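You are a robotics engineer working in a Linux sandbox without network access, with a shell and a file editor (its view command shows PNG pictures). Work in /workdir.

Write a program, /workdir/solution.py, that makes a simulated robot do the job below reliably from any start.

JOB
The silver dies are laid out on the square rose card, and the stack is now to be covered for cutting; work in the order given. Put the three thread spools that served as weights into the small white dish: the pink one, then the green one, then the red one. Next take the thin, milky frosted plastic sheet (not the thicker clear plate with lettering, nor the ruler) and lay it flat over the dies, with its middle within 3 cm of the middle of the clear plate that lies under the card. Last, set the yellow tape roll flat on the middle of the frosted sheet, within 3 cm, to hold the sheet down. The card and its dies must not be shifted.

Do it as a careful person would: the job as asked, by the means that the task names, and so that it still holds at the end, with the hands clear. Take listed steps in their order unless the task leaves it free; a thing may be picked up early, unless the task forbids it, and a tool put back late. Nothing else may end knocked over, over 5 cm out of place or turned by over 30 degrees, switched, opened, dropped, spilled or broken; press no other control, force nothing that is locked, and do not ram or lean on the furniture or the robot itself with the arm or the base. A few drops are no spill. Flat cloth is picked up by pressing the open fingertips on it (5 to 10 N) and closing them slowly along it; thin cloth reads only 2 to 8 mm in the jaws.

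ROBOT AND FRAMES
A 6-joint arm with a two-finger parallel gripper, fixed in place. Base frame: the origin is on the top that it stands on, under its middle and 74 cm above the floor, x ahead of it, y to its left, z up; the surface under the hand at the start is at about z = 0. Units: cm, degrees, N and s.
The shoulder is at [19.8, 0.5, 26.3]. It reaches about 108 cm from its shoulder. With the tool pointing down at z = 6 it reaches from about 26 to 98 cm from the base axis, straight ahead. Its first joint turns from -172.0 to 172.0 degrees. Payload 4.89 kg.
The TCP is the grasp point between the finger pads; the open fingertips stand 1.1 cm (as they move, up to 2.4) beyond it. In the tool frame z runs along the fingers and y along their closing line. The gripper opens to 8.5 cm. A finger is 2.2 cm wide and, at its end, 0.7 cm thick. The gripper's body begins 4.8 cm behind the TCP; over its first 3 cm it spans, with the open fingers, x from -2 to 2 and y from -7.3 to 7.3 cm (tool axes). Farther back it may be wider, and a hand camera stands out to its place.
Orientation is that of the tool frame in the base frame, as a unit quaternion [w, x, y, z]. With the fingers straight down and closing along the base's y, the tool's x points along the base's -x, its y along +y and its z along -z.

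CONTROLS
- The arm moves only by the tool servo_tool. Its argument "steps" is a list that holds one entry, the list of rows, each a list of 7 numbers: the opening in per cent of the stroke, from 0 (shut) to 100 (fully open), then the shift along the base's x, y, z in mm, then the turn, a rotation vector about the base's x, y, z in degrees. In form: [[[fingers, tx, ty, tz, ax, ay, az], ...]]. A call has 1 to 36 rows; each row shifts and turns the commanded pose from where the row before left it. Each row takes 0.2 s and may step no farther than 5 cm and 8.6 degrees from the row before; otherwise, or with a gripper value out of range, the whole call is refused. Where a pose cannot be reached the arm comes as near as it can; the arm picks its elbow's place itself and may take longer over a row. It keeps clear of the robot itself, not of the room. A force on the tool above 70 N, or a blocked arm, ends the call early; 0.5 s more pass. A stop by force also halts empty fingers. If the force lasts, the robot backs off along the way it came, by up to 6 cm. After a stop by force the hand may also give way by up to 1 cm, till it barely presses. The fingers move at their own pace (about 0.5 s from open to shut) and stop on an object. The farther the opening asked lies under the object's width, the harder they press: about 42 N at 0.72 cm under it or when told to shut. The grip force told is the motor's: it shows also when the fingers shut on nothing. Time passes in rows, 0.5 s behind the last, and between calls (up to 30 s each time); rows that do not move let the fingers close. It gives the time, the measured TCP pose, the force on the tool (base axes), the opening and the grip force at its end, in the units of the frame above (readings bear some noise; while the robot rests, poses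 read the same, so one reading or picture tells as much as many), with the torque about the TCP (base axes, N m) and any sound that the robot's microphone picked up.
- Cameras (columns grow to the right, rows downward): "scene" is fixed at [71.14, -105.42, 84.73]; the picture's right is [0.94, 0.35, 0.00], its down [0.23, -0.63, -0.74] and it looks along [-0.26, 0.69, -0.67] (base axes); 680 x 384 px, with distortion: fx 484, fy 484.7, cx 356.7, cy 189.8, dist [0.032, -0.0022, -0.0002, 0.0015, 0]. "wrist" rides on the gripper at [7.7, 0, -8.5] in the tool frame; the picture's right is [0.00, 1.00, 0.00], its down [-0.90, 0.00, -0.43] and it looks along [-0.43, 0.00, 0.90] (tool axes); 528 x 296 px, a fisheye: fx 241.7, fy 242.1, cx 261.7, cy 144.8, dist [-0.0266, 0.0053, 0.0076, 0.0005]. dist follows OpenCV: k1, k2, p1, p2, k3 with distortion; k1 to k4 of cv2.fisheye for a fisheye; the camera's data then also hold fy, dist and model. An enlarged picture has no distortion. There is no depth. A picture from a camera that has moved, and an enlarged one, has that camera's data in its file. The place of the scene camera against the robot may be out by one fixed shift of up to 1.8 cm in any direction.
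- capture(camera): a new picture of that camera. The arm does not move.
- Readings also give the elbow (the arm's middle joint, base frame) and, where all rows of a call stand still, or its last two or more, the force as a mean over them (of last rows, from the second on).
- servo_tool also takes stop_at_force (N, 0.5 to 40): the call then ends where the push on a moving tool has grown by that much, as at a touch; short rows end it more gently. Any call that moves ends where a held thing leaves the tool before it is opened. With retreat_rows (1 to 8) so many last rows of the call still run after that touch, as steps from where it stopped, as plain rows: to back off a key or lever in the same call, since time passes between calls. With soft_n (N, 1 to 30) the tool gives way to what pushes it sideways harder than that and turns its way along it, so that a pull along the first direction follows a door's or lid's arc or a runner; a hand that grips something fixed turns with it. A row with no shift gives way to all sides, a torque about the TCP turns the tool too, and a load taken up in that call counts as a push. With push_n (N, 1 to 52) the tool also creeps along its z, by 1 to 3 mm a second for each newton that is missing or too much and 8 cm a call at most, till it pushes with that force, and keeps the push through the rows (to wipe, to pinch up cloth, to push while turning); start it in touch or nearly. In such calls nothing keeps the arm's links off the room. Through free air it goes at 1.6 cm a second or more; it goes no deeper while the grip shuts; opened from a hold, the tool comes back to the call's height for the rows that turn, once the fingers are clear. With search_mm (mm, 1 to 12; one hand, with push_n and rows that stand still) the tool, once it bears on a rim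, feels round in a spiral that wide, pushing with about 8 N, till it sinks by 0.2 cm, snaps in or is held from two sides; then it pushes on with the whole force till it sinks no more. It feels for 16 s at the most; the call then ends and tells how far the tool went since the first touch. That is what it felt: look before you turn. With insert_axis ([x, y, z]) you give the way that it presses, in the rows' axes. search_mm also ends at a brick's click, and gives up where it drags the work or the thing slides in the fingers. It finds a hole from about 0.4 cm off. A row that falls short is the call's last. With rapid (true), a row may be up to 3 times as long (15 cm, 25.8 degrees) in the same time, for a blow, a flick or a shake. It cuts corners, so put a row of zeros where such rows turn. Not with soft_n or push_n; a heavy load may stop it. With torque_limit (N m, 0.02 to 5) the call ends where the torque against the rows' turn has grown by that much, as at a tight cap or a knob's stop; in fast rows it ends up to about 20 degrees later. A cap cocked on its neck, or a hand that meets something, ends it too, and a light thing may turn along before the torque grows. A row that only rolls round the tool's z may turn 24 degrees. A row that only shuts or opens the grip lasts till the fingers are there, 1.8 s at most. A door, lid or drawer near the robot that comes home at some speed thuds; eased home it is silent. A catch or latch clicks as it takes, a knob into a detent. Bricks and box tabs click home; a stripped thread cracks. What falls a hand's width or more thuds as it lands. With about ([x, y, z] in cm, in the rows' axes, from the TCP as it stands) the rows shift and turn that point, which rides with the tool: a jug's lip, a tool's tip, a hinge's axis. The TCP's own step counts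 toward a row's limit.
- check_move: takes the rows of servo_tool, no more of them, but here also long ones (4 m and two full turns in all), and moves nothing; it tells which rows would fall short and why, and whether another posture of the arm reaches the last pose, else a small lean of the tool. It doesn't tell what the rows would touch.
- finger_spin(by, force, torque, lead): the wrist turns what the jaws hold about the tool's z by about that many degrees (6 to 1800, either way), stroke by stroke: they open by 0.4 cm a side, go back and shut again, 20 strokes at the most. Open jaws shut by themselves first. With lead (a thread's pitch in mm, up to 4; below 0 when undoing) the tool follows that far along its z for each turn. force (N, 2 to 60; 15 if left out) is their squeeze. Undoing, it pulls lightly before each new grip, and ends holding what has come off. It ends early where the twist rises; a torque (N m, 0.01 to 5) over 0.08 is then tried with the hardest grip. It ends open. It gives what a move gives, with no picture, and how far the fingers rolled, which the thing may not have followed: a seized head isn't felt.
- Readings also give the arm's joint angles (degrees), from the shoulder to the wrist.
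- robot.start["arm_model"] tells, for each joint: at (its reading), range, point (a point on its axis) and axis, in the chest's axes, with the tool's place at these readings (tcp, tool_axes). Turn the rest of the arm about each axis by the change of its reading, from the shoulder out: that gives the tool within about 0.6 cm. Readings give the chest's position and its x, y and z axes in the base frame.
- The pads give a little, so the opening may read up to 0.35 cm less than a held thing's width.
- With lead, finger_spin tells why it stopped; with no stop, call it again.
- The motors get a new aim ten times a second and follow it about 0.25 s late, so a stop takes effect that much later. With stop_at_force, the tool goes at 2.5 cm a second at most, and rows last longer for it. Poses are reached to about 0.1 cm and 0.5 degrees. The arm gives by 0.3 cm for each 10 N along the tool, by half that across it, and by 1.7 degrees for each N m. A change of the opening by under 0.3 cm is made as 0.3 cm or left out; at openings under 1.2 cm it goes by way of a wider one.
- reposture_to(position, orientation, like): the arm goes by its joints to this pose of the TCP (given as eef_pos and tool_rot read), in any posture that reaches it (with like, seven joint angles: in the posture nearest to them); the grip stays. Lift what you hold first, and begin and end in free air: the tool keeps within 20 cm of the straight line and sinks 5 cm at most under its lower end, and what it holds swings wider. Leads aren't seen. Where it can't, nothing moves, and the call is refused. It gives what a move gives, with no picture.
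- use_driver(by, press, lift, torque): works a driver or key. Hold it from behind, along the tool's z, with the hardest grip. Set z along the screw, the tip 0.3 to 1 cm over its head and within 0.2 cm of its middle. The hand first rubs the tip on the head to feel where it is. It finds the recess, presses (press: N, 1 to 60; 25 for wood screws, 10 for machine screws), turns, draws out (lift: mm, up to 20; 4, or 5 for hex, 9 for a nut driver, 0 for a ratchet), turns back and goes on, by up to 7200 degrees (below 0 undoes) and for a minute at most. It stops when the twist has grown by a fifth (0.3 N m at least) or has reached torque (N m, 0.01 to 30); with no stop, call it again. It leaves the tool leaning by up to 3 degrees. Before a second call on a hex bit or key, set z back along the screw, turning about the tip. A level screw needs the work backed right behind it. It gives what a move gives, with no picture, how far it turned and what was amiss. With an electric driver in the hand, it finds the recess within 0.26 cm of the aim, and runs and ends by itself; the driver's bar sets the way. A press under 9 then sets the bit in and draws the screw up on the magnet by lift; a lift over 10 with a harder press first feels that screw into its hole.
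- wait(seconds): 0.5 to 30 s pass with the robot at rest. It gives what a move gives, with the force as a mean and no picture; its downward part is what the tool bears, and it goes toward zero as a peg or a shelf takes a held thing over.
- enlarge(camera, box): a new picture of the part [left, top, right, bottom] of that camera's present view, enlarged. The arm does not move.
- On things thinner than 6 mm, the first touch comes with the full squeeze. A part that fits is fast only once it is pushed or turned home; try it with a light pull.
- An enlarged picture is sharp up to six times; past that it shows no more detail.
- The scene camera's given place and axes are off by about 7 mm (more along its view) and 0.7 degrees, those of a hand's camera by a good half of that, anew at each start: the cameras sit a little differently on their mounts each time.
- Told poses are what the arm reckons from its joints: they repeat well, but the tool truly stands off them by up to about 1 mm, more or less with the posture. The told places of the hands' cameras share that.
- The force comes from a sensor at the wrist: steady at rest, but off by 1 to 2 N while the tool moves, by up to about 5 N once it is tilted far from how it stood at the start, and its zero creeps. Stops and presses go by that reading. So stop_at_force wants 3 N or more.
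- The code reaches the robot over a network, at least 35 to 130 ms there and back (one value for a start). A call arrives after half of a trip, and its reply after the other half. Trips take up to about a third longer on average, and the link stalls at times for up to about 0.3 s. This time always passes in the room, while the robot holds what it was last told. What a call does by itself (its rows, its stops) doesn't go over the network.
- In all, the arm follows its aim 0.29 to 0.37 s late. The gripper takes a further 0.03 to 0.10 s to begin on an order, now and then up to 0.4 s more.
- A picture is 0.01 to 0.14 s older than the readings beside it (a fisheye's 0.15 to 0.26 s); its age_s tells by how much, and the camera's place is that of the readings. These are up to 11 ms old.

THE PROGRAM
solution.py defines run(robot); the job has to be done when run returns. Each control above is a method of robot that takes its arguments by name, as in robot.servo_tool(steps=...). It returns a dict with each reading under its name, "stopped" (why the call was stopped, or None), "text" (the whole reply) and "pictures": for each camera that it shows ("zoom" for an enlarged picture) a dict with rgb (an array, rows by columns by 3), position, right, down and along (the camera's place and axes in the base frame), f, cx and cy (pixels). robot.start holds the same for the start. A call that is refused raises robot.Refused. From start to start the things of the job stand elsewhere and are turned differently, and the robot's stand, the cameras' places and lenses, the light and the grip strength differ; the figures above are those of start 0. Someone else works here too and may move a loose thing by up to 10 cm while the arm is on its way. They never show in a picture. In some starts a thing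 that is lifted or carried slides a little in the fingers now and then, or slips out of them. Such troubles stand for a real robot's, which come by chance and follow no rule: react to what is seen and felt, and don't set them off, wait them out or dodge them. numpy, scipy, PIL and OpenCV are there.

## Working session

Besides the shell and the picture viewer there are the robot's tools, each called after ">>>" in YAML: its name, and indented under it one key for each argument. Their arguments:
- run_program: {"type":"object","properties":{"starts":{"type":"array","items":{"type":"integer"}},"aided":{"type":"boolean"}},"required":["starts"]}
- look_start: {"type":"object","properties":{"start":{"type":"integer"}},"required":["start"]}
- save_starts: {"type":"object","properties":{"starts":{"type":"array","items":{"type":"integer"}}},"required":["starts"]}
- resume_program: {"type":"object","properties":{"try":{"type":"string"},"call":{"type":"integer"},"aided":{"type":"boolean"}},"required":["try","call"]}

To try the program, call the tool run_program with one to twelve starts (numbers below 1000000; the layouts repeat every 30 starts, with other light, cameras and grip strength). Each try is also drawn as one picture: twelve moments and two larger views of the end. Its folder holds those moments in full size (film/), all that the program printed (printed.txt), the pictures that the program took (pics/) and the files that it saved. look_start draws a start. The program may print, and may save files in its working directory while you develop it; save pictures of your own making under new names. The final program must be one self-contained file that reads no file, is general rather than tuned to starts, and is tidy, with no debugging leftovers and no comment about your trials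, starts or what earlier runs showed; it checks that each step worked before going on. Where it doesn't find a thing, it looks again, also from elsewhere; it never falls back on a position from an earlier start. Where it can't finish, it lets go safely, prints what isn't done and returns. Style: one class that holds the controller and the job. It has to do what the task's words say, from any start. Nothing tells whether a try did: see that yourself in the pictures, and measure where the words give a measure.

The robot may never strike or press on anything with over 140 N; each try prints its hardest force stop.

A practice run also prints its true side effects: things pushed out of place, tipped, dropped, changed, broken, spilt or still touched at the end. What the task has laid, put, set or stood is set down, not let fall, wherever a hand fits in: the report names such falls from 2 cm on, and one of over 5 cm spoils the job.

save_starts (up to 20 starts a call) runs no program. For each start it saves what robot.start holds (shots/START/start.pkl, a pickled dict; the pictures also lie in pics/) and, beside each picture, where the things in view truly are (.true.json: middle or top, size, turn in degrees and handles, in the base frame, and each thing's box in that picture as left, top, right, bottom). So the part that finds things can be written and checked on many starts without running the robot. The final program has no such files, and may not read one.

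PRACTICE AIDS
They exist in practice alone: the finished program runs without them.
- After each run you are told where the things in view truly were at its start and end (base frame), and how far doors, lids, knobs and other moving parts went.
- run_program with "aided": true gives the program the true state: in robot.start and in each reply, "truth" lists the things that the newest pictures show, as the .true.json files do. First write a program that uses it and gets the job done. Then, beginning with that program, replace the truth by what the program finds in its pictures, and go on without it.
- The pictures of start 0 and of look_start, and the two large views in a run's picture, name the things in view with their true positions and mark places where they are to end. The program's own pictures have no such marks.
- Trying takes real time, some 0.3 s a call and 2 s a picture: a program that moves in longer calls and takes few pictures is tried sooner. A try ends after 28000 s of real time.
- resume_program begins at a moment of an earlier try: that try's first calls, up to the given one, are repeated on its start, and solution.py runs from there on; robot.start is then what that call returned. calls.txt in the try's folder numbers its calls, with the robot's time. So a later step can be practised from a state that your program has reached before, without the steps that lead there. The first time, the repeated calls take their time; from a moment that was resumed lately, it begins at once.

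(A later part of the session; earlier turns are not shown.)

```bash
cd /workdir; cat > tab.py <<'E'
import json,pickle,glob,sys
allnames={}
for s in range(0,40):
    d=pickle.load(open(f'shots/{s}/start.pkl','rb'))
    t=json.load(open(f'shots/{s}/pics/000_scene.true.json'))['things']+json.load(open(f'shots/{s}/pics/000_wrist.true.json'))['things']
    g=lambda n:[ (x.get('centre',x.get('top'))[:2],x.get('yaw')) for x in t if x['name'].startswith(n)][0]
    print(s,'eef',d['eef_pos'],'dish',g('small white')[0],'tape',g('washi')[0],'shim',g('frosted'),'stack',g('stack'))
    if g('stack')[0][0]==64.9:
      for x in t: allnames[x['name']]={k:v for k,v in x.items() if k not in('box','name')}
for k,v in allnames.items(): print(k,v)
E
python3 tab.py
python3 - <<'E'
import cv2,numpy as np
for k in range(4):
    ims=[cv2.imread(f'/workdir/shots/{s}/pics/000_scene.png') for s in range(k*9,k*9+9)]
    print([i.shape for i in ims])
    ims=[cv2.resize(i,(680,384)) for i in ims]
    cv2.imwrite(f'/workdir/pics/m{k}.png',np.vstack([np.hstack(ims[r*3:r*3+3]) for r in range(3)]))
E
```

```text
0 eef [21.47, -54.48, 25.37] dish [66.6, -3.5] tape [88.3, -35.8] shim ([22.6, -61.0], 38.0) stack ([64.9, -48.2], -1.0)
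1 eef [26.68, -34.77, 30.52] dish [86.0, -21.0] tape [93.5, -35.9] shim ([27.6, -61.0], 38.0) stack ([69.9, -48.2], -1.0)
2 eef [48.6, 7.06, 35.6] dish [83.2, -10.5] tape [91.7, -42.4] shim ([22.6, -61.0], 38.0) stack ([64.9, -48.2], -1.0)
3 eef [7.69, -45.35, 29.05] dish [60.5, -4.6] tape [90.6, -46.5] shim ([17.6, -61.0], 38.0) stack ([59.9, -48.2], -1.0)
4 eef [21.03, -42.59, 35.64] dish [75.9, -3.9] tape [97.0, -40.2] shim ([27.6, -61.0], 38.0) stack ([69.9, -48.2], -1.0)
5 eef [49.84, -9.69, 34.0] dish [64.0, -5.5] tape [93.5, -41.4] shim ([22.6, -61.0], 38.0) stack ([64.9, -48.2], -1.0)
6 eef [35.52, -42.37, 32.46] dish [75.2, -17.4] tape [93.0, -34.7] shim ([22.6, -61.0], 38.0) stack ([64.9, -48.2], -1.0)
7 eef [31.13, -41.73, 29.62] dish [69.7, -13.8] tape [94.4, -45.0] shim ([22.6, -61.0], 38.0) stack ([64.9, -48.2], -1.0)
8 eef [19.13, -46.09, 35.3] dish [67.7, -16.1] tape [85.3, -52.1] shim ([17.6, -61.0], 38.0) stack ([59.9, -48.2], -1.0)
9 eef [22.19, -40.88, 28.06] dish [77.2, 3.8] tape [93.1, -37.7] shim ([22.6, -61.0], 38.0) stack ([64.9, -48.2], -1.0)
10 eef [59.43, -2.14, 33.0] dish [84.6, -8.9] tape [90.9, -51.5] shim ([22.6, -61.0], 38.0) stack ([64.9, -48.2], -1.0)
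11 eef [52.34, -2.69, 30.39] dish [76.8, -9.5] tape [90.3, -43.7] shim ([17.6, -61.0], 38.0) stack ([59.9, -48.2], -1.0)
12 eef [19.23, -61.7, 29.96] dish [88.2, -14.1] tape [94.5, -34.4] shim ([22.6, -61.0], 38.0) stack ([64.9, -48.2], -1.0)
13 eef [60.72, 9.76, 26.82] dish [69.1, -4.3] tape [88.4, -37.7] shim ([22.6, -61.0], 38.0) stack ([64.9, -48.2], -1.0)
14 eef [19.51, -59.72, 29.74] dish [72.7, -1.0] tape [85.3, -35.0] shim ([17.6, -61.0], 38.0) stack ([59.9, -48.2], -1.0)
15 eef [47.7, -21.33, 31.41] dish [92.6, -20.5] tape [93.3, -41.6] shim ([27.6, -61.0], 38.0) stack ([69.9, -48.2], -1.0)
16 eef [49.77, 4.49, 34.33] dish [82.4, -9.2] tape [94.1, -54.5] shim ([22.6, -61.0], 38.0) stack ([64.9, -48.2], -1.0)
17 eef [28.95, -46.67, 31.47] dish [75.5, 2.0] tape [86.1, -36.2] shim ([17.6, -61.0], 38.0) stack ([59.9, -48.2], -1.0)
18 eef [14.94, -60.74, 27.33] dish [70.8, -2.1] tape [93.1, -39.0] shim ([22.6, -61.0], 38.0) stack ([64.9, -48.2], -1.0)
19 eef [58.93, -2.44, 32.8] dish [69.1, -14.4] tape [92.0, -55.4] shim ([22.6, -61.0], 38.0) stack ([64.9, -48.2], -1.0)
20 eef [50.19, -15.17, 25.76] dish [71.1, -3.0] tape [89.2, -43.9] shim ([22.6, -61.0], 38.0) stack ([64.9, -48.2], -1.0)
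21 eef [51.36, -22.56, 33.61] dish [88.4, -23.3] tape [84.3, -49.4] shim ([17.6, -61.0], 38.0) stack ([59.9, -48.2], -1.0)
22 eef [55.96, 3.06, 33.64] dish [64.8, -14.6] tape [92.0, -41.5] shim ([22.6, -61.0], 38.0) stack ([64.9, -48.2], -1.0)
23 eef [16.59, -43.17, 28.76] dish [77.2, 1.3] tape [93.2, -52.3] shim ([22.6, -61.0], 38.0) stack ([64.9, -48.2], -1.0)
24 eef [13.28, -41.44, 27.94] dish [62.1, -3.8] tape [88.0, -45.3] shim ([22.6, -61.0], 38.0) stack ([64.9, -48.2], -1.0)
25 eef [35.52, -44.09, 25.33] dish [93.9, -8.2] tape [95.8, -47.5] shim ([22.6, -61.0], 38.0) stack ([64.9, -48.2], -1.0)
26 eef [48.75, -38.93, 32.84] dish [64.6, -1.0] tape [84.9, -51.6] shim ([17.6, -61.0], 38.0) stack ([59.9, -48.2], -1.0)
27 eef [21.74, -46.71, 31.19] dish [76.6, 1.1] tape [96.2, -54.2] shim ([22.6, -61.0], 38.0) stack ([64.9, -48.2], -1.0)
28 eef [47.5, -4.91, 25.23] dish [94.2, -3.8] tape [96.0, -44.2] shim ([27.6, -61.0], 38.0) stack ([69.9, -48.2], -1.0)
29 eef [18.43, -57.31, 35.25] dish [71.1, 3.9] tape [85.8, -35.4] shim ([17.6, -61.0], 38.0) stack ([59.9, -48.2], -1.0)
30 eef [34.34, -32.96, 31.58] dish [66.6, -3.5] tape [88.3, -35.8] shim ([22.6, -61.0], 38.0) stack ([64.9, -48.2], -1.0)
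31 eef [50.49, 1.93, 34.21] dish [86.0, -21.0] tape [93.5, -35.9] shim ([27.6, -61.0], 38.0) stack ([69.9, -48.2], -1.0)
32 eef [43.5, -22.61, 27.09] dish [83.2, -10.5] tape [91.7, -42.4] shim ([22.6, -61.0], 38.0) stack ([64.9, -48.2], -1.0)
33 eef [61.6, -6.08, 32.13] dish [60.5, -4.6] tape [90.6, -46.5] shim ([17.6, -61.0], 38.0) stack ([59.9, -48.2], -1.0)
34 eef [54.13, -6.28, 31.51] dish [75.9, -3.9] tape [97.0, -40.2] shim ([27.6, -61.0], 38.0) stack ([69.9, -48.2], -1.0)
35 eef [41.48, -33.31, 26.66] dish [64.0, -5.5] tape [93.5, -41.4] shim ([22.6, -61.0], 38.0) stack ([64.9, -48.2], -1.0)
36 eef [35.75, -35.63, 34.0] dish [75.2, -17.4] tape [93.0, -34.7] shim ([22.6, -61.0], 38.0) stack ([64.9, -48.2], -1.0)
37 eef [56.3, -25.08, 28.46] dish [69.7, -13.8] tape [94.4, -45.0] shim ([22.6, -61.0], 38.0) stack ([64.9, -48.2], -1.0)
38 eef [58.71, -23.51, 30.44] dish [67.7, -16.1] tape [85.3, -52.1] shim ([17.6, -61.0], 38.0) stack ([59.9, -48.2], -1.0)
39 eef [43.23, -11.48, 29.63] dish [77.2, 3.8] tape [93.1, -37.7] shim ([22.6, -61.0], 38.0) stack ([64.9, -48.2], -1.0)
thread spool {'centre': [66.3, -41.0, 2.8], 'size': [2.8, 2.8, 4.3], 'yaw': 0.0, 'tilt': 0, 'foot_top_z': [0.7, 5.0]}
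small white dish {'centre': [77.2, 3.8, 1.8], 'size': [11.0, 10.7, 3.6], 'yaw': 131.0, 'tilt': 0, 'foot_top_z': [0.0, 3.7]}
frosted plastic shim {'centre': [22.6, -61.0, 0.0], 'size': [15.5, 22.9, 0.1], 'yaw': 38.0, 'tilt': 0, 'foot_top_z': [0.0, 0.1]}
stack of plate, topper and dies {'top': [64.9, -48.2, 0.7], 'size': [16.0, 23.4], 'yaw': -1.0}
washi tape roll {'centre': [93.1, -37.7, 0.8], 'size': [4.9, 4.7, 1.5], 'yaw': -61.0, 'tilt': 0, 'foot_top_z': [0.0, 1.5]}
clear grid ruler {'centre': [27.6, -36.5, 0.1], 'size': [31.8, 3.8, 0.2], 'yaw': 113.0, 'tilt': 0, 'foot_top_z': [0.0, 0.3]}
smooth top plate {'centre': [-5.5, -58.5, 0.2], 'size': [15.5, 22.9, 0.3], 'yaw': 89.0, 'tilt': 0, 'foot_top_z': [0.0, 0.3]}
cutter power button {'centre': [-19.4, -42.3, 11.9], 'handles': [[-19.4, -42.3, 12.2]], 'moves': 'slides', 'axis': [0.0, 0.0, -1.0], 'now': -0.0, 'shut_open': [0.0, 0.2]}
blue ball stylus {'centre': [50.8, -20.6, 0.5], 'size': [1.1, 11.5, 1.0], 'yaw': 3.0, 'tilt': 0, 'foot_top_z': [0.0, 1.0]}
double rose die {'centre': [60.7, -42.2, 0.6], 'size': [5.8, 6.8, 0.1], 'yaw': -2.0, 'tilt': 0, 'foot_top_z': [0.6, 0.7]}
brown non-stick liner {'centre': [61.6, -47.6, 0.0], 'size': [46.0, 39.4, 0.0], 'yaw': 0.0, 'tilt': 0, 'foot_top_z': [0.0, 0.0]}
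rose spray die {'centre': [62.9, -48.0, 0.6], 'size': [10.6, 10.6, 0.1], 'yaw': -2.0, 'tilt': 0, 'foot_top_z': [0.6, 0.7]}
pink silicone mat {'centre': [63.7, -44.2, 0.1], 'size': [31.0, 27.7, 0.2], 'yaw': 0.0, 'tilt': 0, 'foot_top_z': [0.0, 0.2]}
pink rose topper card {'centre': [64.9, -46.1, 0.6], 'size': [15.2, 15.2, 0.0], 'yaw': -2.0, 'tilt': 0, 'foot_top_z': [0.5, 0.6]}
scored cutting plate {'centre': [64.9, -48.2, 0.4], 'size': [15.5, 22.9, 0.3], 'yaw': -1.0, 'tilt': 0, 'foot_top_z': [0.2, 0.5]}
single rose die {'centre': [66.4, -41.0, 0.6], 'size': [4.2, 4.0, 0.1], 'yaw': -2.0, 'tilt': 0, 'foot_top_z': [0.6, 0.7]}
cutter pause button {'centre': [-19.4, -38.8, 11.9], 'handles': [[-19.4, -38.8, 12.2]], 'moves': 'slides', 'axis': [0.0, 0.0, -1.0], 'now': -0.0, 'shut_open': [0.0, 0.2]}
low-tack tape piece {'centre': [59.1, -40.5, 0.6], 'size': [1.9, 2.5, 0.1], 'yaw': 0.0, 'tilt': 0, 'foot_top_z': [0.6, 0.7]}
leaf trio die {'centre': [70.7, -42.4, 0.6], 'size': [3.6, 6.4, 0.1], 'yaw': 0.0, 'tilt': 0, 'foot_top_z': [0.6, 0.7]}
cutter reverse button {'centre': [-19.4, -35.2, 11.9], 'handles': [[-19.4, -35.2, 12.2]], 'moves': 'slides', 'axis': [0.0, 0.0, -1.0], 'now': -0.0, 'shut_open': [0.0, 0.2]}
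die cutting machine {'centre': [-18.0, -36.5, 6.1], 'size': [58.0, 25.2, 12.2], 'yaw': 0.0, 'tilt': 0, 'foot_top_z': [0.0, 12.2]}
[(384, 680, 3), (384, 680, 3), (384, 680, 3), (384, 680, 3), (384, 680, 3), (384, 680, 3), (384, 680, 3), (384, 680, 3), (384, 680, 3)]
[(384, 680, 3), (384, 680, 3), (384, 680, 3), (384, 680, 3), (384, 680, 3), (384, 680, 3), (384, 680, 3), (384, 680, 3), (384, 680, 3)]
[(384, 680, 3), (384, 680, 3), (384, 680, 3), (384, 680, 3), (384, 680, 3), (384, 680, 3), (384, 680, 3), (384, 680, 3), (384, 680, 3)]
[(384, 680, 3), (384, 680, 3), (384, 680, 3), (384, 680, 3), (384, 680, 3), (384, 680, 3), (384, 680, 3), (384, 680, 3), (384, 680, 3)]
```

View /workdir/pics/m0.png

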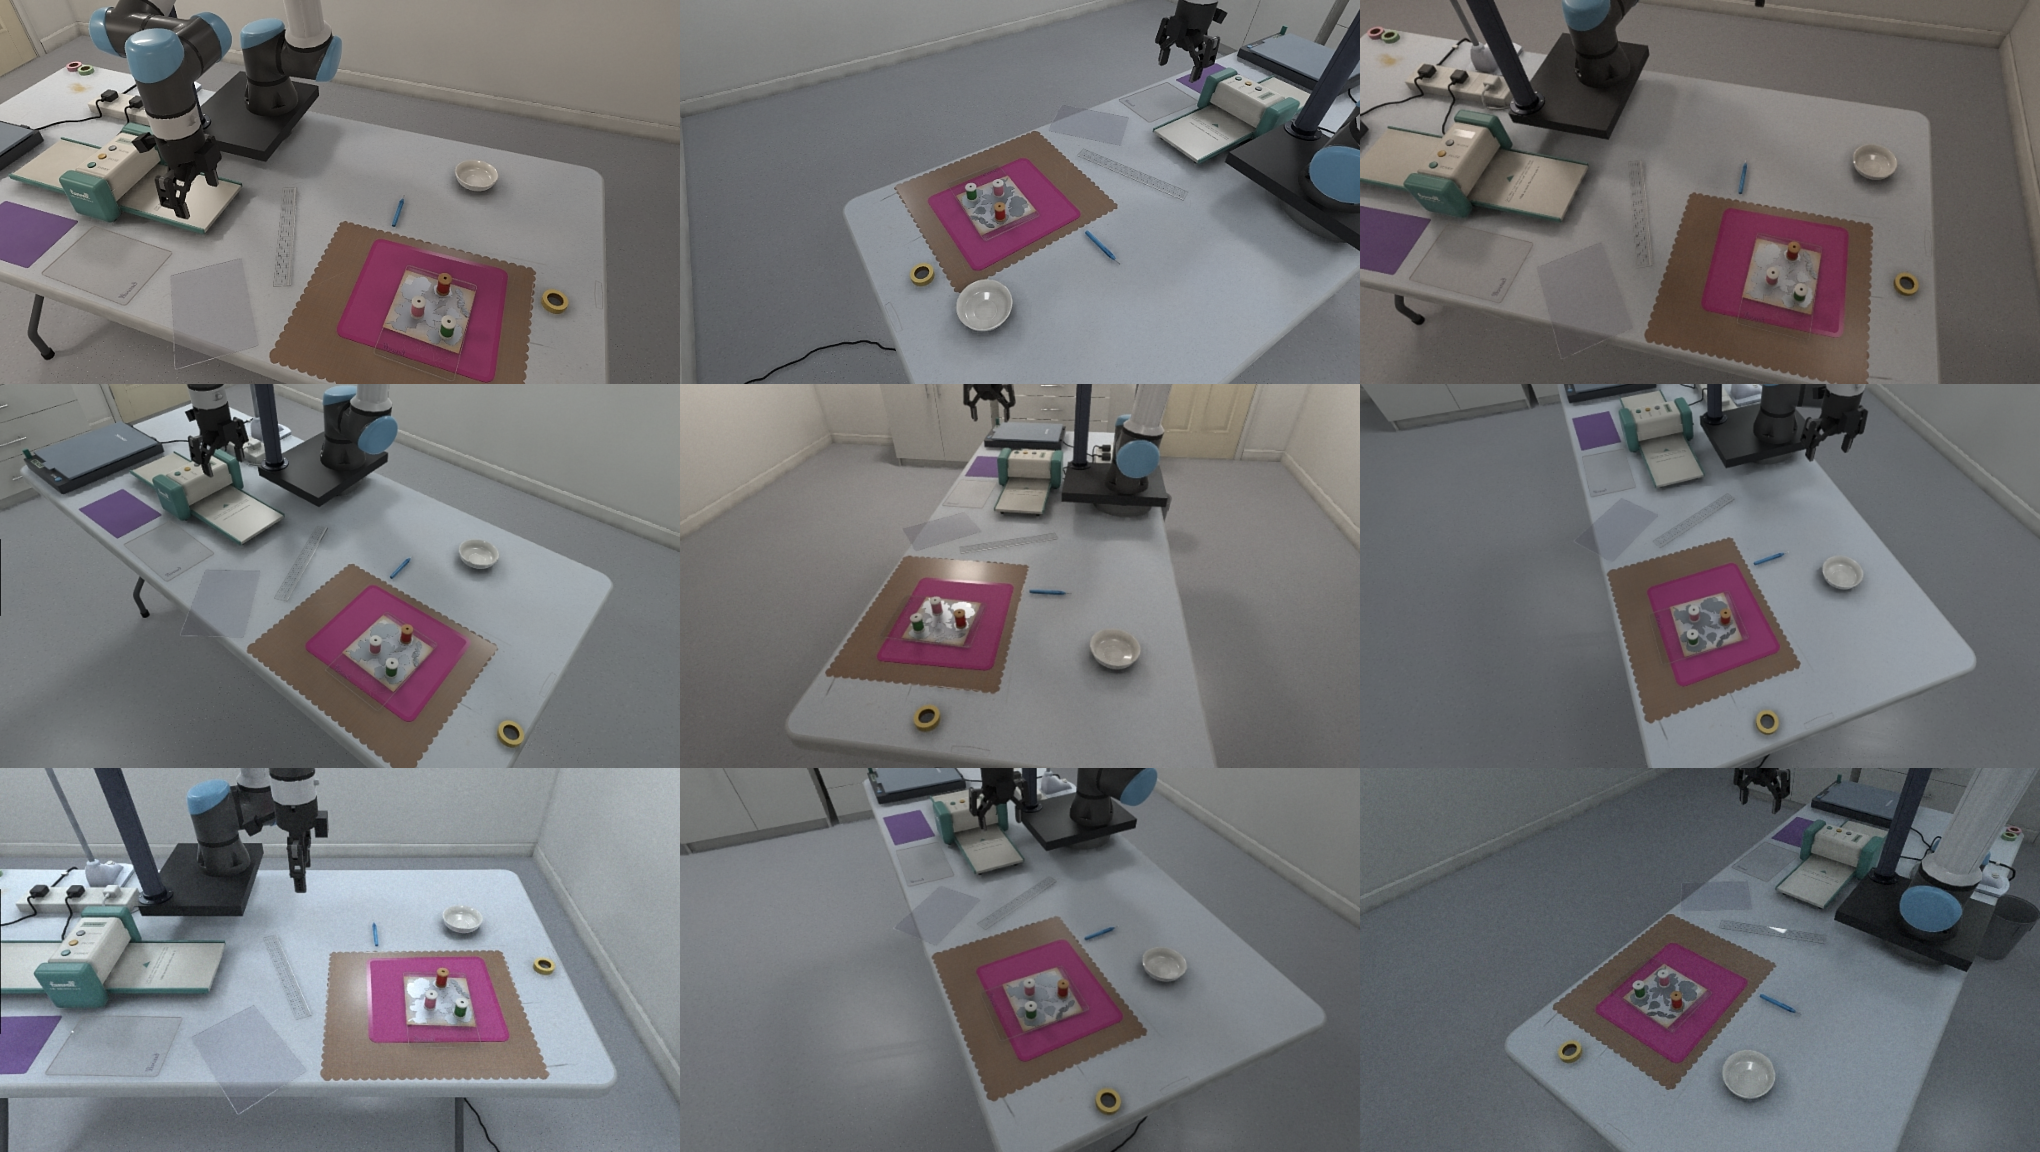

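View /workdir/pics/m1.png

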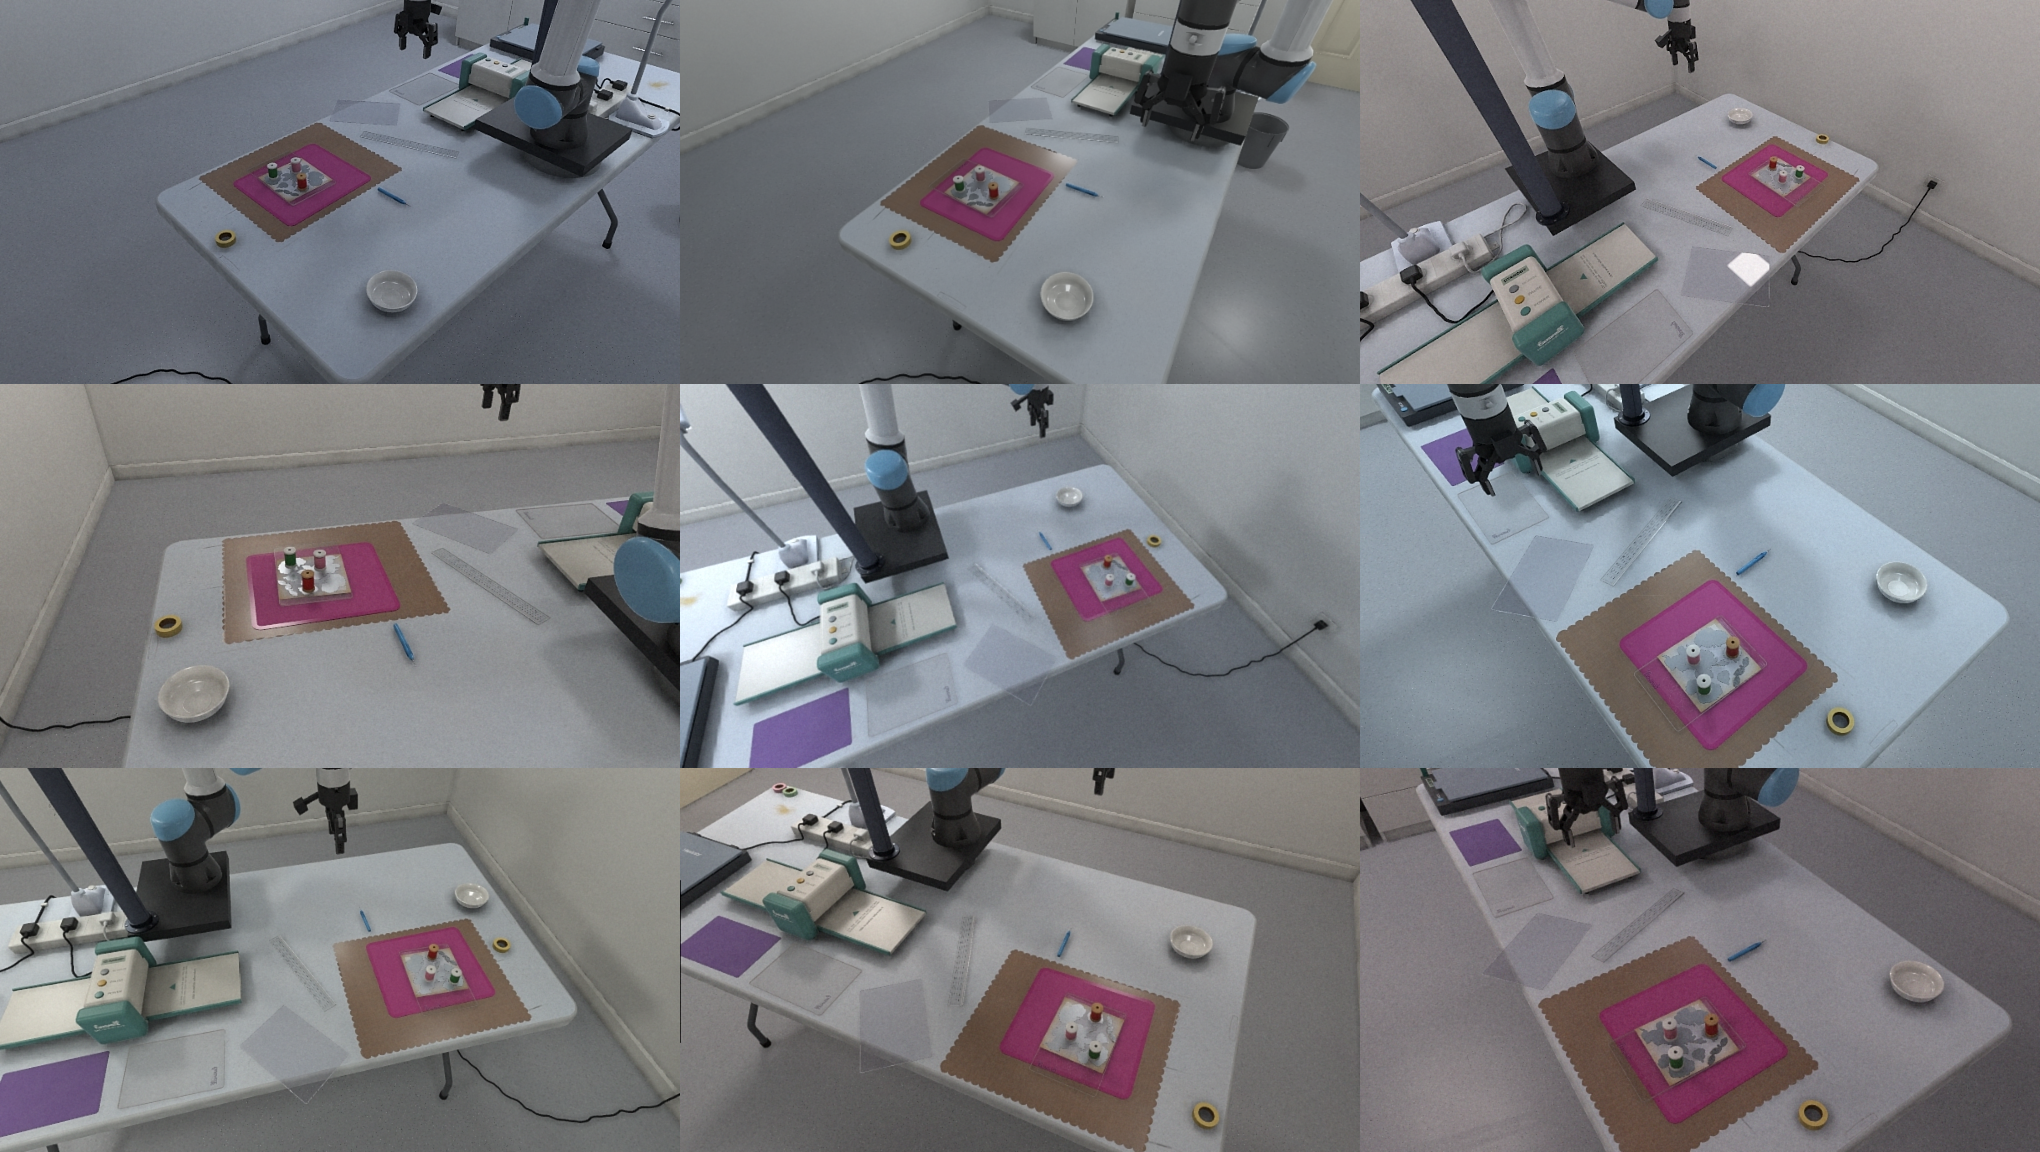

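```bash
cd /workdir; python3 - <<'E'
import cv2,numpy as np
ss=[0,1,3,4,6,7,8,9,12,14,17,18,23,24,27,29]
ims=[cv2.imread(f'/workdir/shots/{s}/pics/000_wrist.png') for s in ss]
cv2.imwrite(f'/workdir/pics/w0.png',np.vstack([np.hstack(ims[r*4:r*4+4]) for r in range(4)]))
E
```

```text
(no output)
```

View /workdir/pics/w0.png

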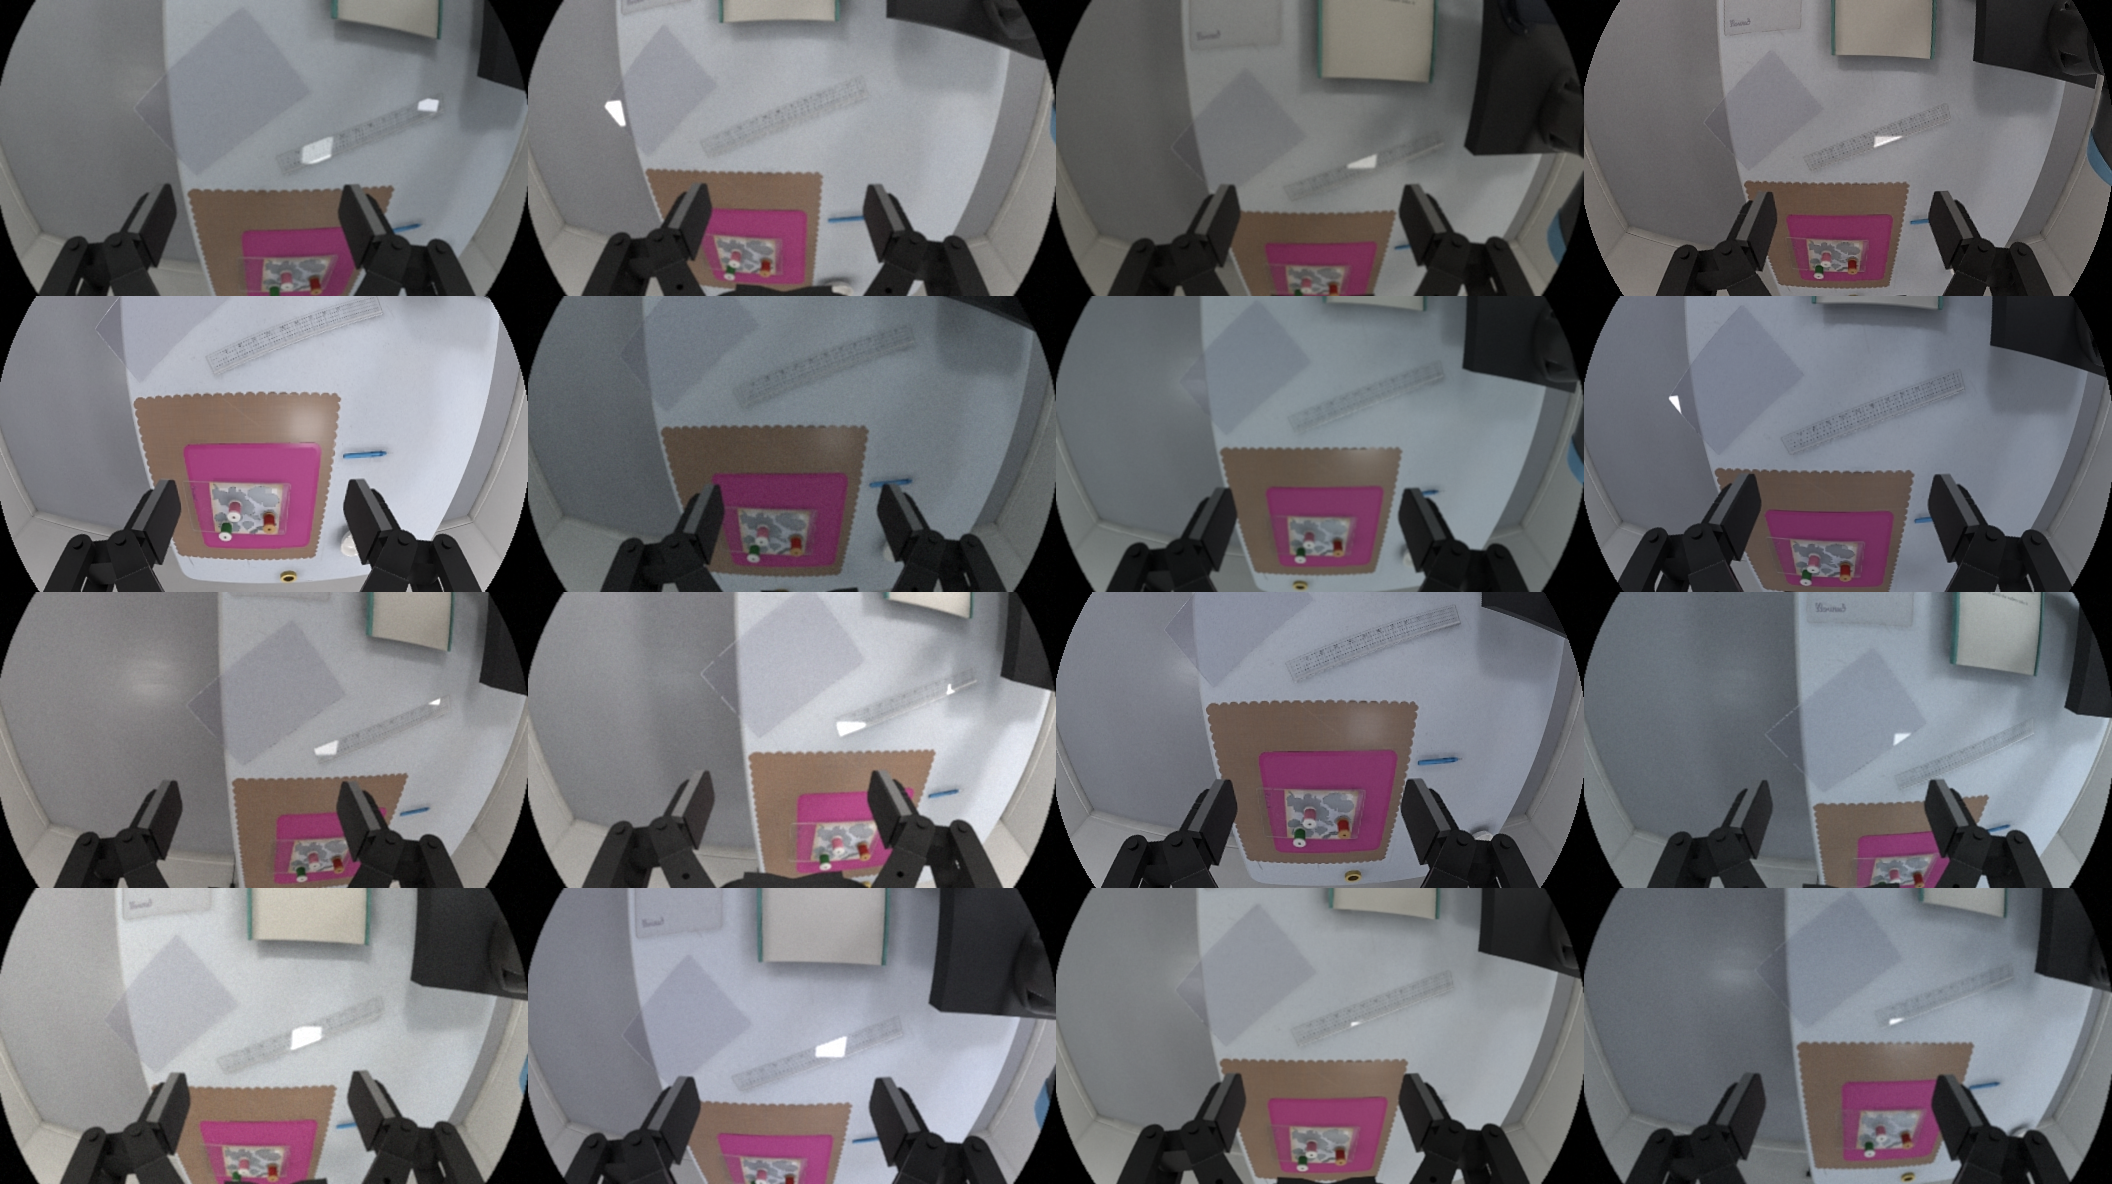

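```bash
mkdir -p /workdir/dev && cd /workdir/dev && cat > lib.py <<'E'
import numpy as np, cv2, pickle
from scipy.spatial.transform import Rotation as Rot
from scipy.optimize import least_squares
np.set_printoptions(precision=2, suppress=True, linewidth=160)

def quat_R(q): return Rot.from_quat([q[1],q[2],q[3],q[0]]).as_matrix()
def R_quat(R):
    q=Rot.from_matrix(R).as_quat(); return [float(q[3]),float(q[0]),float(q[1]),float(q[2])]
def rv(v): return Rot.from_rotvec(np.radians(v)).as_matrix()
DOWN=np.diag([-1.,1,-1])
def down(yaw=0,tilt=0):
    # tilt>0: fingers lean towards the yaw direction
    return rv([0,0,yaw])@rv([0,-tilt,0])@DOWN
def level(yaw):
    z=np.array([np.cos(np.radians(yaw)),np.sin(np.radians(yaw)),0]); y=np.array([0,0,-1.]); return np.column_stack([np.cross(y,z),y,z])

class Arm:
    def __init__(s,start):
        m=start['arm_model']; s.at=np.array(m['at']); s.rng=np.array(m['range'],float)
        c=np.array(start['chest position']); s.pt=np.array(m['point'])+c; s.ax=np.array(m['axis'],float)
        s.tcp=np.array(m['tcp'])+c; s.R=np.array(m['tool_axes']).T
        s.R=Rot.from_matrix(s.R).as_matrix()
    def fk(s,q,allp=False):
        R=np.eye(3); t=np.zeros(3); pts=[]
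        for i in range(7):
            pts.append(R@s.pt[i]+t)
            if not s.ax[i].any(): continue
            Ri=rv(s.ax[i]/np.linalg.norm(s.ax[i])*(q[i]-s.at[i]))
            t=t+R@(s.pt[i]-Ri@s.pt[i]); R=R@Ri
        if allp: return pts
        return R@s.tcp+t,R@s.R
    def ik(s,p,R,q0):
        idx=[0,1,3,4,5,6]
        def f(x):
            q=np.zeros(7); q[idx]=x; pp,RR=s.fk(q)
            return np.r_[pp-p,30*Rot.from_matrix(RR@R.T).as_rotvec()]
        lo,hi=s.rng[idx].T
        r=least_squares(f,np.clip(np.array(q0,float)[idx],lo+1e-3,hi-1e-3),bounds=(lo,hi))
        q=np.zeros(7); q[idx]=r.x
        return q,np.linalg.norm(r.fun)

def project(pic,P):
    A=np.array([pic['right'],pic['down'],pic['along']],float)
    c=(np.asarray(P,float)-pic['position'])@A.T
    x,y=c[...,0]/c[...,2],c[...,1]/c[...,2]
    m=pic.get('model'); d=pic.get('dist')
    if m=='fisheye':
        r=np.hypot(c[...,0],c[...,1])+1e-9; th=np.arctan2(r,c[...,2])
        td=th*(1+d[0]*th**2+d[1]*th**4+d[2]*th**6+d[3]*th**8); x,y=c[...,0]/r*td,c[...,1]/r*td
    elif d is not None:
        r2=x*x+y*y; k=1+d[0]*r2+d[1]*r2**2+d[4]*r2**3
        x,y=x*k+2*d[2]*x*y+d[3]*(r2+2*x*x),y*k+d[2]*(r2+2*y*y)+2*d[3]*x*y
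    return np.stack([pic['f']*x+pic['cx'],pic.get('fy',pic['f'])*y+pic['cy']],-1)
def ortho(pic,x0,x1,y0,y1,z=0,res=0.1):
    xs=np.arange(x0,x1,res); ys=np.arange(y1,y0,-res)
    X,Y=np.meshgrid(xs,ys); uv=project(pic,np.stack([X,Y,np.full_like(X,z)],-1)).astype(np.float32)
    return cv2.remap(pic['rgb'],uv[...,0],uv[...,1],cv2.INTER_LINEAR)

class Bot:
    def __init__(s,robot):
        s.r=robot; s.last=robot.start; s.open=100 if robot.start['finger_gap']>8 else 0
        s.p=np.array(s.last['eef_pos']); s.R=quat_R(s.last['tool_rot']); s.n=0
        s.arm=Arm(robot.start) if 'arm_model' in robot.start else None
    def take(s,r,tag=''):
        s.last=r; 
        print(tag,'t',r['time_s'],'p',r['eef_pos'],'F',r['wrist_force'],'T',r['torque'],'gap',r['finger_gap'],'gf',r['grasp_force'],'q',r['joint angles'],'STOP '+str(r['stopped']) if r['stopped'] else '')
        s.p=np.array(r['eef_pos']); s.R=quat_R(r['tool_rot']); return r
    def go(s,p=None,R=None,op=None,step=4,turn=7,tag='',**kw):
        p=s.p if p is None else np.array(p,float); R=s.R if R is None else R
        if op is not None: s.open=op
        d=p-s.p; w=np.degrees(Rot.from_matrix(R@s.R.T).as_rotvec())
        n=max(1,int(np.ceil(max(np.linalg.norm(d)/step,np.linalg.norm(w)/turn))))
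        rows=[[float(s.open),*map(float,d*10/n),*map(float,w/n)] for _ in range(n)]
        while rows:
            r=s.take(s.r.servo_tool(steps=[rows[:36]],**kw),tag); rows=rows[36:]
            if r['stopped']: break
        return r
    def grip(s,op,n=3,tag='grip'):
        s.open=op; return s.take(s.r.servo_tool(steps=[[[float(op),0,0,0,0,0,0]]*n]),tag)
    def save(s,pic,name):
        pic=dict(pic); pic['tcp']=s.p.copy(); pic['R']=s.R.copy()
        pickle.dump(pic,open(name+'.pkl','wb')); return pic
    def cap(s,cam,name):
        return s.save(s.r.capture(camera=cam)['pictures'][cam],name)
    def zoom(s,cam,box,name):
        return s.save(s.r.enlarge(camera=cam,box=[int(b) for b in box])['pictures']['zoom'],name)
    def zoom_at(s,cam,P,half,name):
        pic=s.r.start['pictures']['scene'] if cam=='scene' else None
        u,v=project(pic,P); return s.zoom(cam,[max(0,u-half),max(0,v-half*.6),min(679,u+half),min(383,v+half*.6)],name)
E
cat > e1.py <<'E'
def run(robot):
    b=Bot(robot)
    r=b.go([28,-62,22],down(0))
    print(r['text']); print(r.keys(), r['pictures'].keys())
    b.cap('wrist','sheet_w')
    z=b.zoom('wrist',[130,0,400,200],'sheet_z'); print({k:(v if k!='rgb' else v.shape) for k,v in z.items()})
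    b.go([68,-47,16],down(0))
    b.cap('wrist','card_w')
    z=b.zoom('wrist',[160,30,360,190],'card_z'); print({k:(v if k!='rgb' else v.shape) for k,v in z.items()})
    z=b.zoom('scene',[370,250,500,380],'card_s'); print({k:(v if k!='rgb' else v.shape) for k,v in z.items()})
    b.go([68,-4,14],down(0))
    b.cap('wrist','dish_w')
    b.zoom('wrist',[190,60,340,200],'dish_z')
    b.zoom('scene',[440,150,515,200],'dish_s')
    b.zoom('scene',[525,280,585,320],'tape_s')
    b.go([55,-55,20],down(-70))
    b.grip(0)
    b.zoom_at('scene',[55,-55,28],110,'grip0')
    b.grip(40)
    b.zoom_at('scene',[55,-55,28],110,'grip40')
E
cat lib.py e1.py > ../solution.py
python3 - <<'E'
from lib import *
st=pickle.load(open('../shots/0/start.pkl','rb')); a=Arm(st)
for sx in (-5,0,5):
  for psi in (5,10,15,20,25):
    q,e=a.ik(np.array([23.5+sx,-72.,0]),level(psi),[-100,60,0,30,180,30,0]); print(sx,psi,q,round(e,2), a.fk(q,True)[4])
q,e=a.ik(np.array([58.7,-58,15]),level(-25),[-70,60,0,90,180,-40,0]); print(q,e,a.fk(q,True)[4])
E
```

```text
-5 5 [-109.33  112.      0.      9.07  210.39  -23.68  -90.63] 0.62 [-17.51 -69.09  -9.86]
-5 10 [-108.98  112.      0.      8.42  208.74  -26.81  -91.49] 2.07 [-17.16 -69.45  -9.48]
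-5 15 [-108.59  112.      0.      7.68  207.53  -29.88  -91.83] 3.52 [-16.77 -69.85  -9.04]
-5 20 [-108.15  112.      0.      6.9   206.57  -32.94  -91.9 ] 4.97 [-16.32 -70.27  -8.57]
-5 25 [-107.67  112.      0.      6.11  205.76  -36.02  -91.82] 6.4 [-15.8 -70.7  -8.1]
0 5 [-105.51  112.      0.      9.25  210.94  -20.31  -90.3 ] 0.19 [-12.83 -70.45  -9.97]
0 10 [-105.21  112.      0.      8.75  208.8   -23.5   -91.78] 1.63 [-12.51 -70.72  -9.67]
0 15 [-104.87  112.      0.      8.07  207.36  -26.6   -92.39] 3.09 [-12.15 -71.05  -9.28]
0 20 [-104.49  112.      0.      7.32  206.31  -29.66  -92.56] 4.55 [-11.74 -71.42  -8.83]
0 25 [-104.06  112.      0.      6.54  205.47  -32.72  -92.5 ] 6.01 [-11.28 -71.79  -8.36]
5 5 [-101.65  112.      0.      9.3   211.3   -16.65  -90.01] 0.01 [ -8.05 -71.53 -10.  ]
5 10 [-101.4   112.      0.      9.    208.37  -19.95  -92.47] 1.41 [ -7.76 -71.7   -9.82]
5 15 [-101.12  112.      0.      8.44  206.63  -23.08  -93.47] 2.87 [ -7.44 -71.96  -9.49]
5 20 [-100.8   112.      0.      7.73  205.48  -26.15  -93.74] 4.35 [ -7.08 -72.27  -9.07]
5 25 [-100.44  112.      0.      6.97  204.65  -29.2   -93.66] 5.83 [ -6.67 -72.61  -8.62]
[-70.85  69.67   0.    87.24 246.91  44.15 -90.  ] 4.45323962975134e-14 [ 24.77 -51.94   5.  ]
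```

>>> run_program:
  starts: [0]
  aided: true

```text
start 0: the program ran to its end; ended at 18 s after 17 calls; force stops 0; side effects: none; picture: runs/003_start0/film.png
truly, at the start (base frame, cm): thread spool middle [62.7, -48.3, 2.8], turned 0.0 degrees; small white dish middle [66.6, -3.5, 1.8], turned -75.0 degrees; thread spool middle [69.1, -50.7, 2.8], turned 0.0 degrees; thread spool middle [66.3, -41.0, 2.8], turned 0.0 degrees; frosted plastic shim middle [22.6, -61.0, 0.0], turned 38.0 degrees; stack of plate, topper and dies top [64.9, -48.2, 0.7], turned -1.0 degrees; washi tape roll middle [88.3, -35.8, 0.8], turned 122.0 degrees; clear grid ruler middle [27.6, -36.5, 0.1], turned 113.0 degrees; smooth top plate middle [-5.5, -58.5, 0.2], turned 89.0 degrees; cutter power button middle [-19.4, -42.3, 11.9], slid to -0.0 (shut 0.0, open 0.2)
truly, at the end (base frame, cm): thread spool middle [62.7, -48.3, 2.8], turned 0.0 degrees; small white dish middle [66.6, -3.5, 1.8], turned -75.0 degrees; thread spool middle [69.1, -50.7, 2.8], turned 0.0 degrees; thread spool middle [66.3, -41.0, 2.8], turned 0.0 degrees; frosted plastic shim middle [22.6, -61.0, 0.0], turned 38.0 degrees; stack of plate, topper and dies top [64.9, -48.2, 0.7], turned -1.0 degrees; washi tape roll middle [88.3, -35.8, 0.8], turned 122.0 degrees; rose spray die middle [62.9, -48.0, 0.6], turned -2.0 degrees; brown non-stick liner middle [61.6, -47.6, 0.0], turned 0.0 degrees; scored cutting plate middle [64.9, -48.2, 0.4], turned -1.0 degrees; pink rose topper card middle [64.9, -46.1, 0.6], turned -2.0 degrees; double rose die middle [60.7, -42.2, 0.6], turned -2.0 degrees; pink silicone mat middle [63.7, -44.2, 0.1], turned 0.0 degrees; rose and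 bud die middle [68.8, -50.6, 0.6], turned -2.0 degrees; low-tack tape piece middle [59.1, -40.5, 0.6], turned 0.0 degrees; rosebud die middle [69.8, -45.8, 0.6], turned -2.0 degrees
truly, parts that move: cutter power button slides from 0 (shut) to 2 (open) mm: -0 at the start, -0 to -0 on the way, -0 at the end
 [-0.01, -0.09, 0.0] gap 8.52 gf 0.0 q [-82.2, 27.5, 0.0, 89.5, 116.8, 90.1, -82.2] 
time_s: 1.3
eef_pos: [28.03, -62.07, 22.0]
tool_rot: [-0.002, 0.0, 1.0, 0.001]
wrist_force: [-0.6, 0.3, 0.4]
torque: [-0.01, -0.09, 0.0]
finger_gap: 8.52
grasp_force: 0.0
joint angles: [-82.2, 27.5, 0.0, 89.5, 116.8, 90.1, -82.2]
elbow: [9.4, -19.31, 64.0]
joints allow a turn about the tool's z of: [250.0, -90.0]
chest position: [-0.01, -0.0, 26.3]
chest axes: [[1.0, 0.0, 0.0], [0.0, 1.0, 0.0], [0.0, 0.0, 1.0]]
dict_keys(['stopped', 'text', 'time_s', 'eef_pos', 'tool_rot', 'wrist_force', 'torque', 'finger_gap', 'grasp_force', 'joint angles', 'elbow', "joints allow a turn about the tool's z of", 'chest position', 'chest axes', 'truth', 'pictures']) dict_keys([])
{'position': array([ 20.27, -62.11,  30.41]), 'right': array([-0.,  1.,  0.]), 'down': array([0.9 , 0.  , 0.43]), 'along': array([ 0.43,  0.  , -0.9 ]), 'f': 354.0, 'cx': 255.4, 'cy': 359.3, 'age_s': 0.165, 'rgb': (528, 528, 3), 'tcp': array([ 28.03, -62.07,  22.  ]), 'R': array([[-1.,  0., -0.],
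       [-0.,  1.,  0.],
       [ 0.,  0., -1.]])}
 t 4.5 p [67.96, -46.9, 15.95] F [-0.8, -0.2, 0.1] T [0.07, -0.13, 0.0] gap 8.52 gf 0.1 q [-47.0, 46.1, 0.0, 67.3, 113.4, 90.2, -47.0] 
{'position': array([ 60.24, -47.01,  24.4 ]), 'right': array([-0.,  1., -0.]), 'down': array([0.9 , 0.  , 0.43]), 'along': array([ 0.43,  0.  , -0.9 ]), 'f': 544.4, 'cx': 269.0, 'cy': 360.4, 'age_s': 0.16, 'rgb': (528, 528, 3), 'tcp': array([ 67.96, -46.9 ,  15.95]), 'R': array([[-1., -0., -0.],
       [ 0.,  1., -0.],
       [ 0., -0., -1.]])}
{'position': array([  71.14, -105.42,   84.73]), 'right': array([0.94, 0.35, 0.  ]), 'down': array([ 0.23, -0.63, -0.74]), 'along': array([-0.26,  0.69, -0.67]), 'f': 1441.9, 'cx': 107.8, 'cy': -178.4, 'age_s': 0.097, 'rgb': (385, 680, 3), 'tcp': array([ 67.96, -46.9 ,  15.95]), 'R': array([[-1., -0., -0.],
       [ 0.,  1., -0.],
       [ 0., -0., -1.]])}
 t 8.8 p [67.99, -4.15, 13.99] F [-0.5, -0.9, 0.1] T [0.17, -0.1, -0.01] gap 8.52 gf 0.1 q [-16.3, 28.9, 0.0, 101.4, 130.9, 89.9, -16.2] 
 t 13.7 p [55.0, -54.87, 20.0] F [0.2, 0.2, -0.1] T [-0.03, 0.02, -0.02] gap 8.52 gf 0.1 q [-58.7, 38.2, 0.0, 75.1, 113.4, 89.9, 10.9] 
grip t 15.6 p [55.01, -54.87, 20.0] F [0.0, -0.1, 0.0] T [0.01, 0.0, -0.01] gap 0.0 gf 29.6 q [-58.7, 38.2, 0.0, 75.1, 113.4, 89.9, 10.9] 
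grip t 17.5 p [55.01, -54.86, 19.99] F [0.0, -0.3, 0.1] T [0.03, -0.01, -0.02] gap 3.41 gf 0.1 q [-58.7, 38.2, 0.0, 75.1, 113.4, 89.9, 10.9]
```

```bash
cd /workdir/runs/003_start0; ls -R . ; cat calls.txt; python3 - <<'E'
import pickle,cv2,numpy as np
L=lambda n:pickle.load(open(n+'.pkl','rb'))['rgb'][...,::-1]
def mont(names,out,cols=3):
    ims=[L(n) for n in names]; H=max(i.shape[0] for i in ims); W=max(i.shape[1] for i in ims)
    ims=[np.pad(i,((0,H-i.shape[0]),(0,W-i.shape[1]),(0,0))) for i in ims]
    while len(ims)%cols: ims.append(ims[0]*0)
    cv2.imwrite(out,np.vstack([np.hstack(ims[r:r+cols]) for r in range(0,len(ims),cols)]))
mont(['sheet_w','sheet_z','card_w','card_z','card_s','dish_z','dish_s','tape_s','grip0'],'/workdir/pics/a.png')
E
```

```text
.:
calls.txt
card_s.pkl
card_w.pkl
card_z.pkl
dish_s.pkl
dish_w.pkl
dish_z.pkl
film
film.png
grip0.pkl
grip40.pkl
pics
printed.txt
sheet_w.pkl
sheet_z.pkl
solution.py
tape_s.pkl

./film:
00_0s.png
01_0s.png
02_9s.png
03_9s.png
04_9s.png
05_9s.png
06_16s.png
07_16s.png
08_16s.png
09_16s.png
10_18s.png
11_18s.png

./pics:
000_scene.json
000_scene.png
000_wrist.json
000_wrist.png
002_wrist.json
002_wrist.png
003_zoom.json
003_zoom.png
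005_wrist.json
005_wrist.png
006_zoom.json
006_zoom.png
007_zoom.json
007_zoom.png
010_wrist.json
010_wrist.png
011_zoom.json
011_zoom.png
012_zoom.json
012_zoom.png
013_zoom.json
013_zoom.png
017_zoom.json
017_zoom.png
019_zoom.json
019_zoom.png
1 1.3 s servo_tool
2 1.4 s capture
3 1.5 s enlarge
4 4.5 s servo_tool
5 4.7 s capture
6 4.8 s enlarge
7 4.9 s enlarge
8 8.8 s servo_tool
9 8.9 s capture
10 9.0 s enlarge
11 9.1 s enlarge
12 9.2 s enlarge
13 13.7 s servo_tool
14 15.6 s servo_tool
15 15.7 s enlarge
16 17.5 s servo_tool
17 17.6 s enlarge
```

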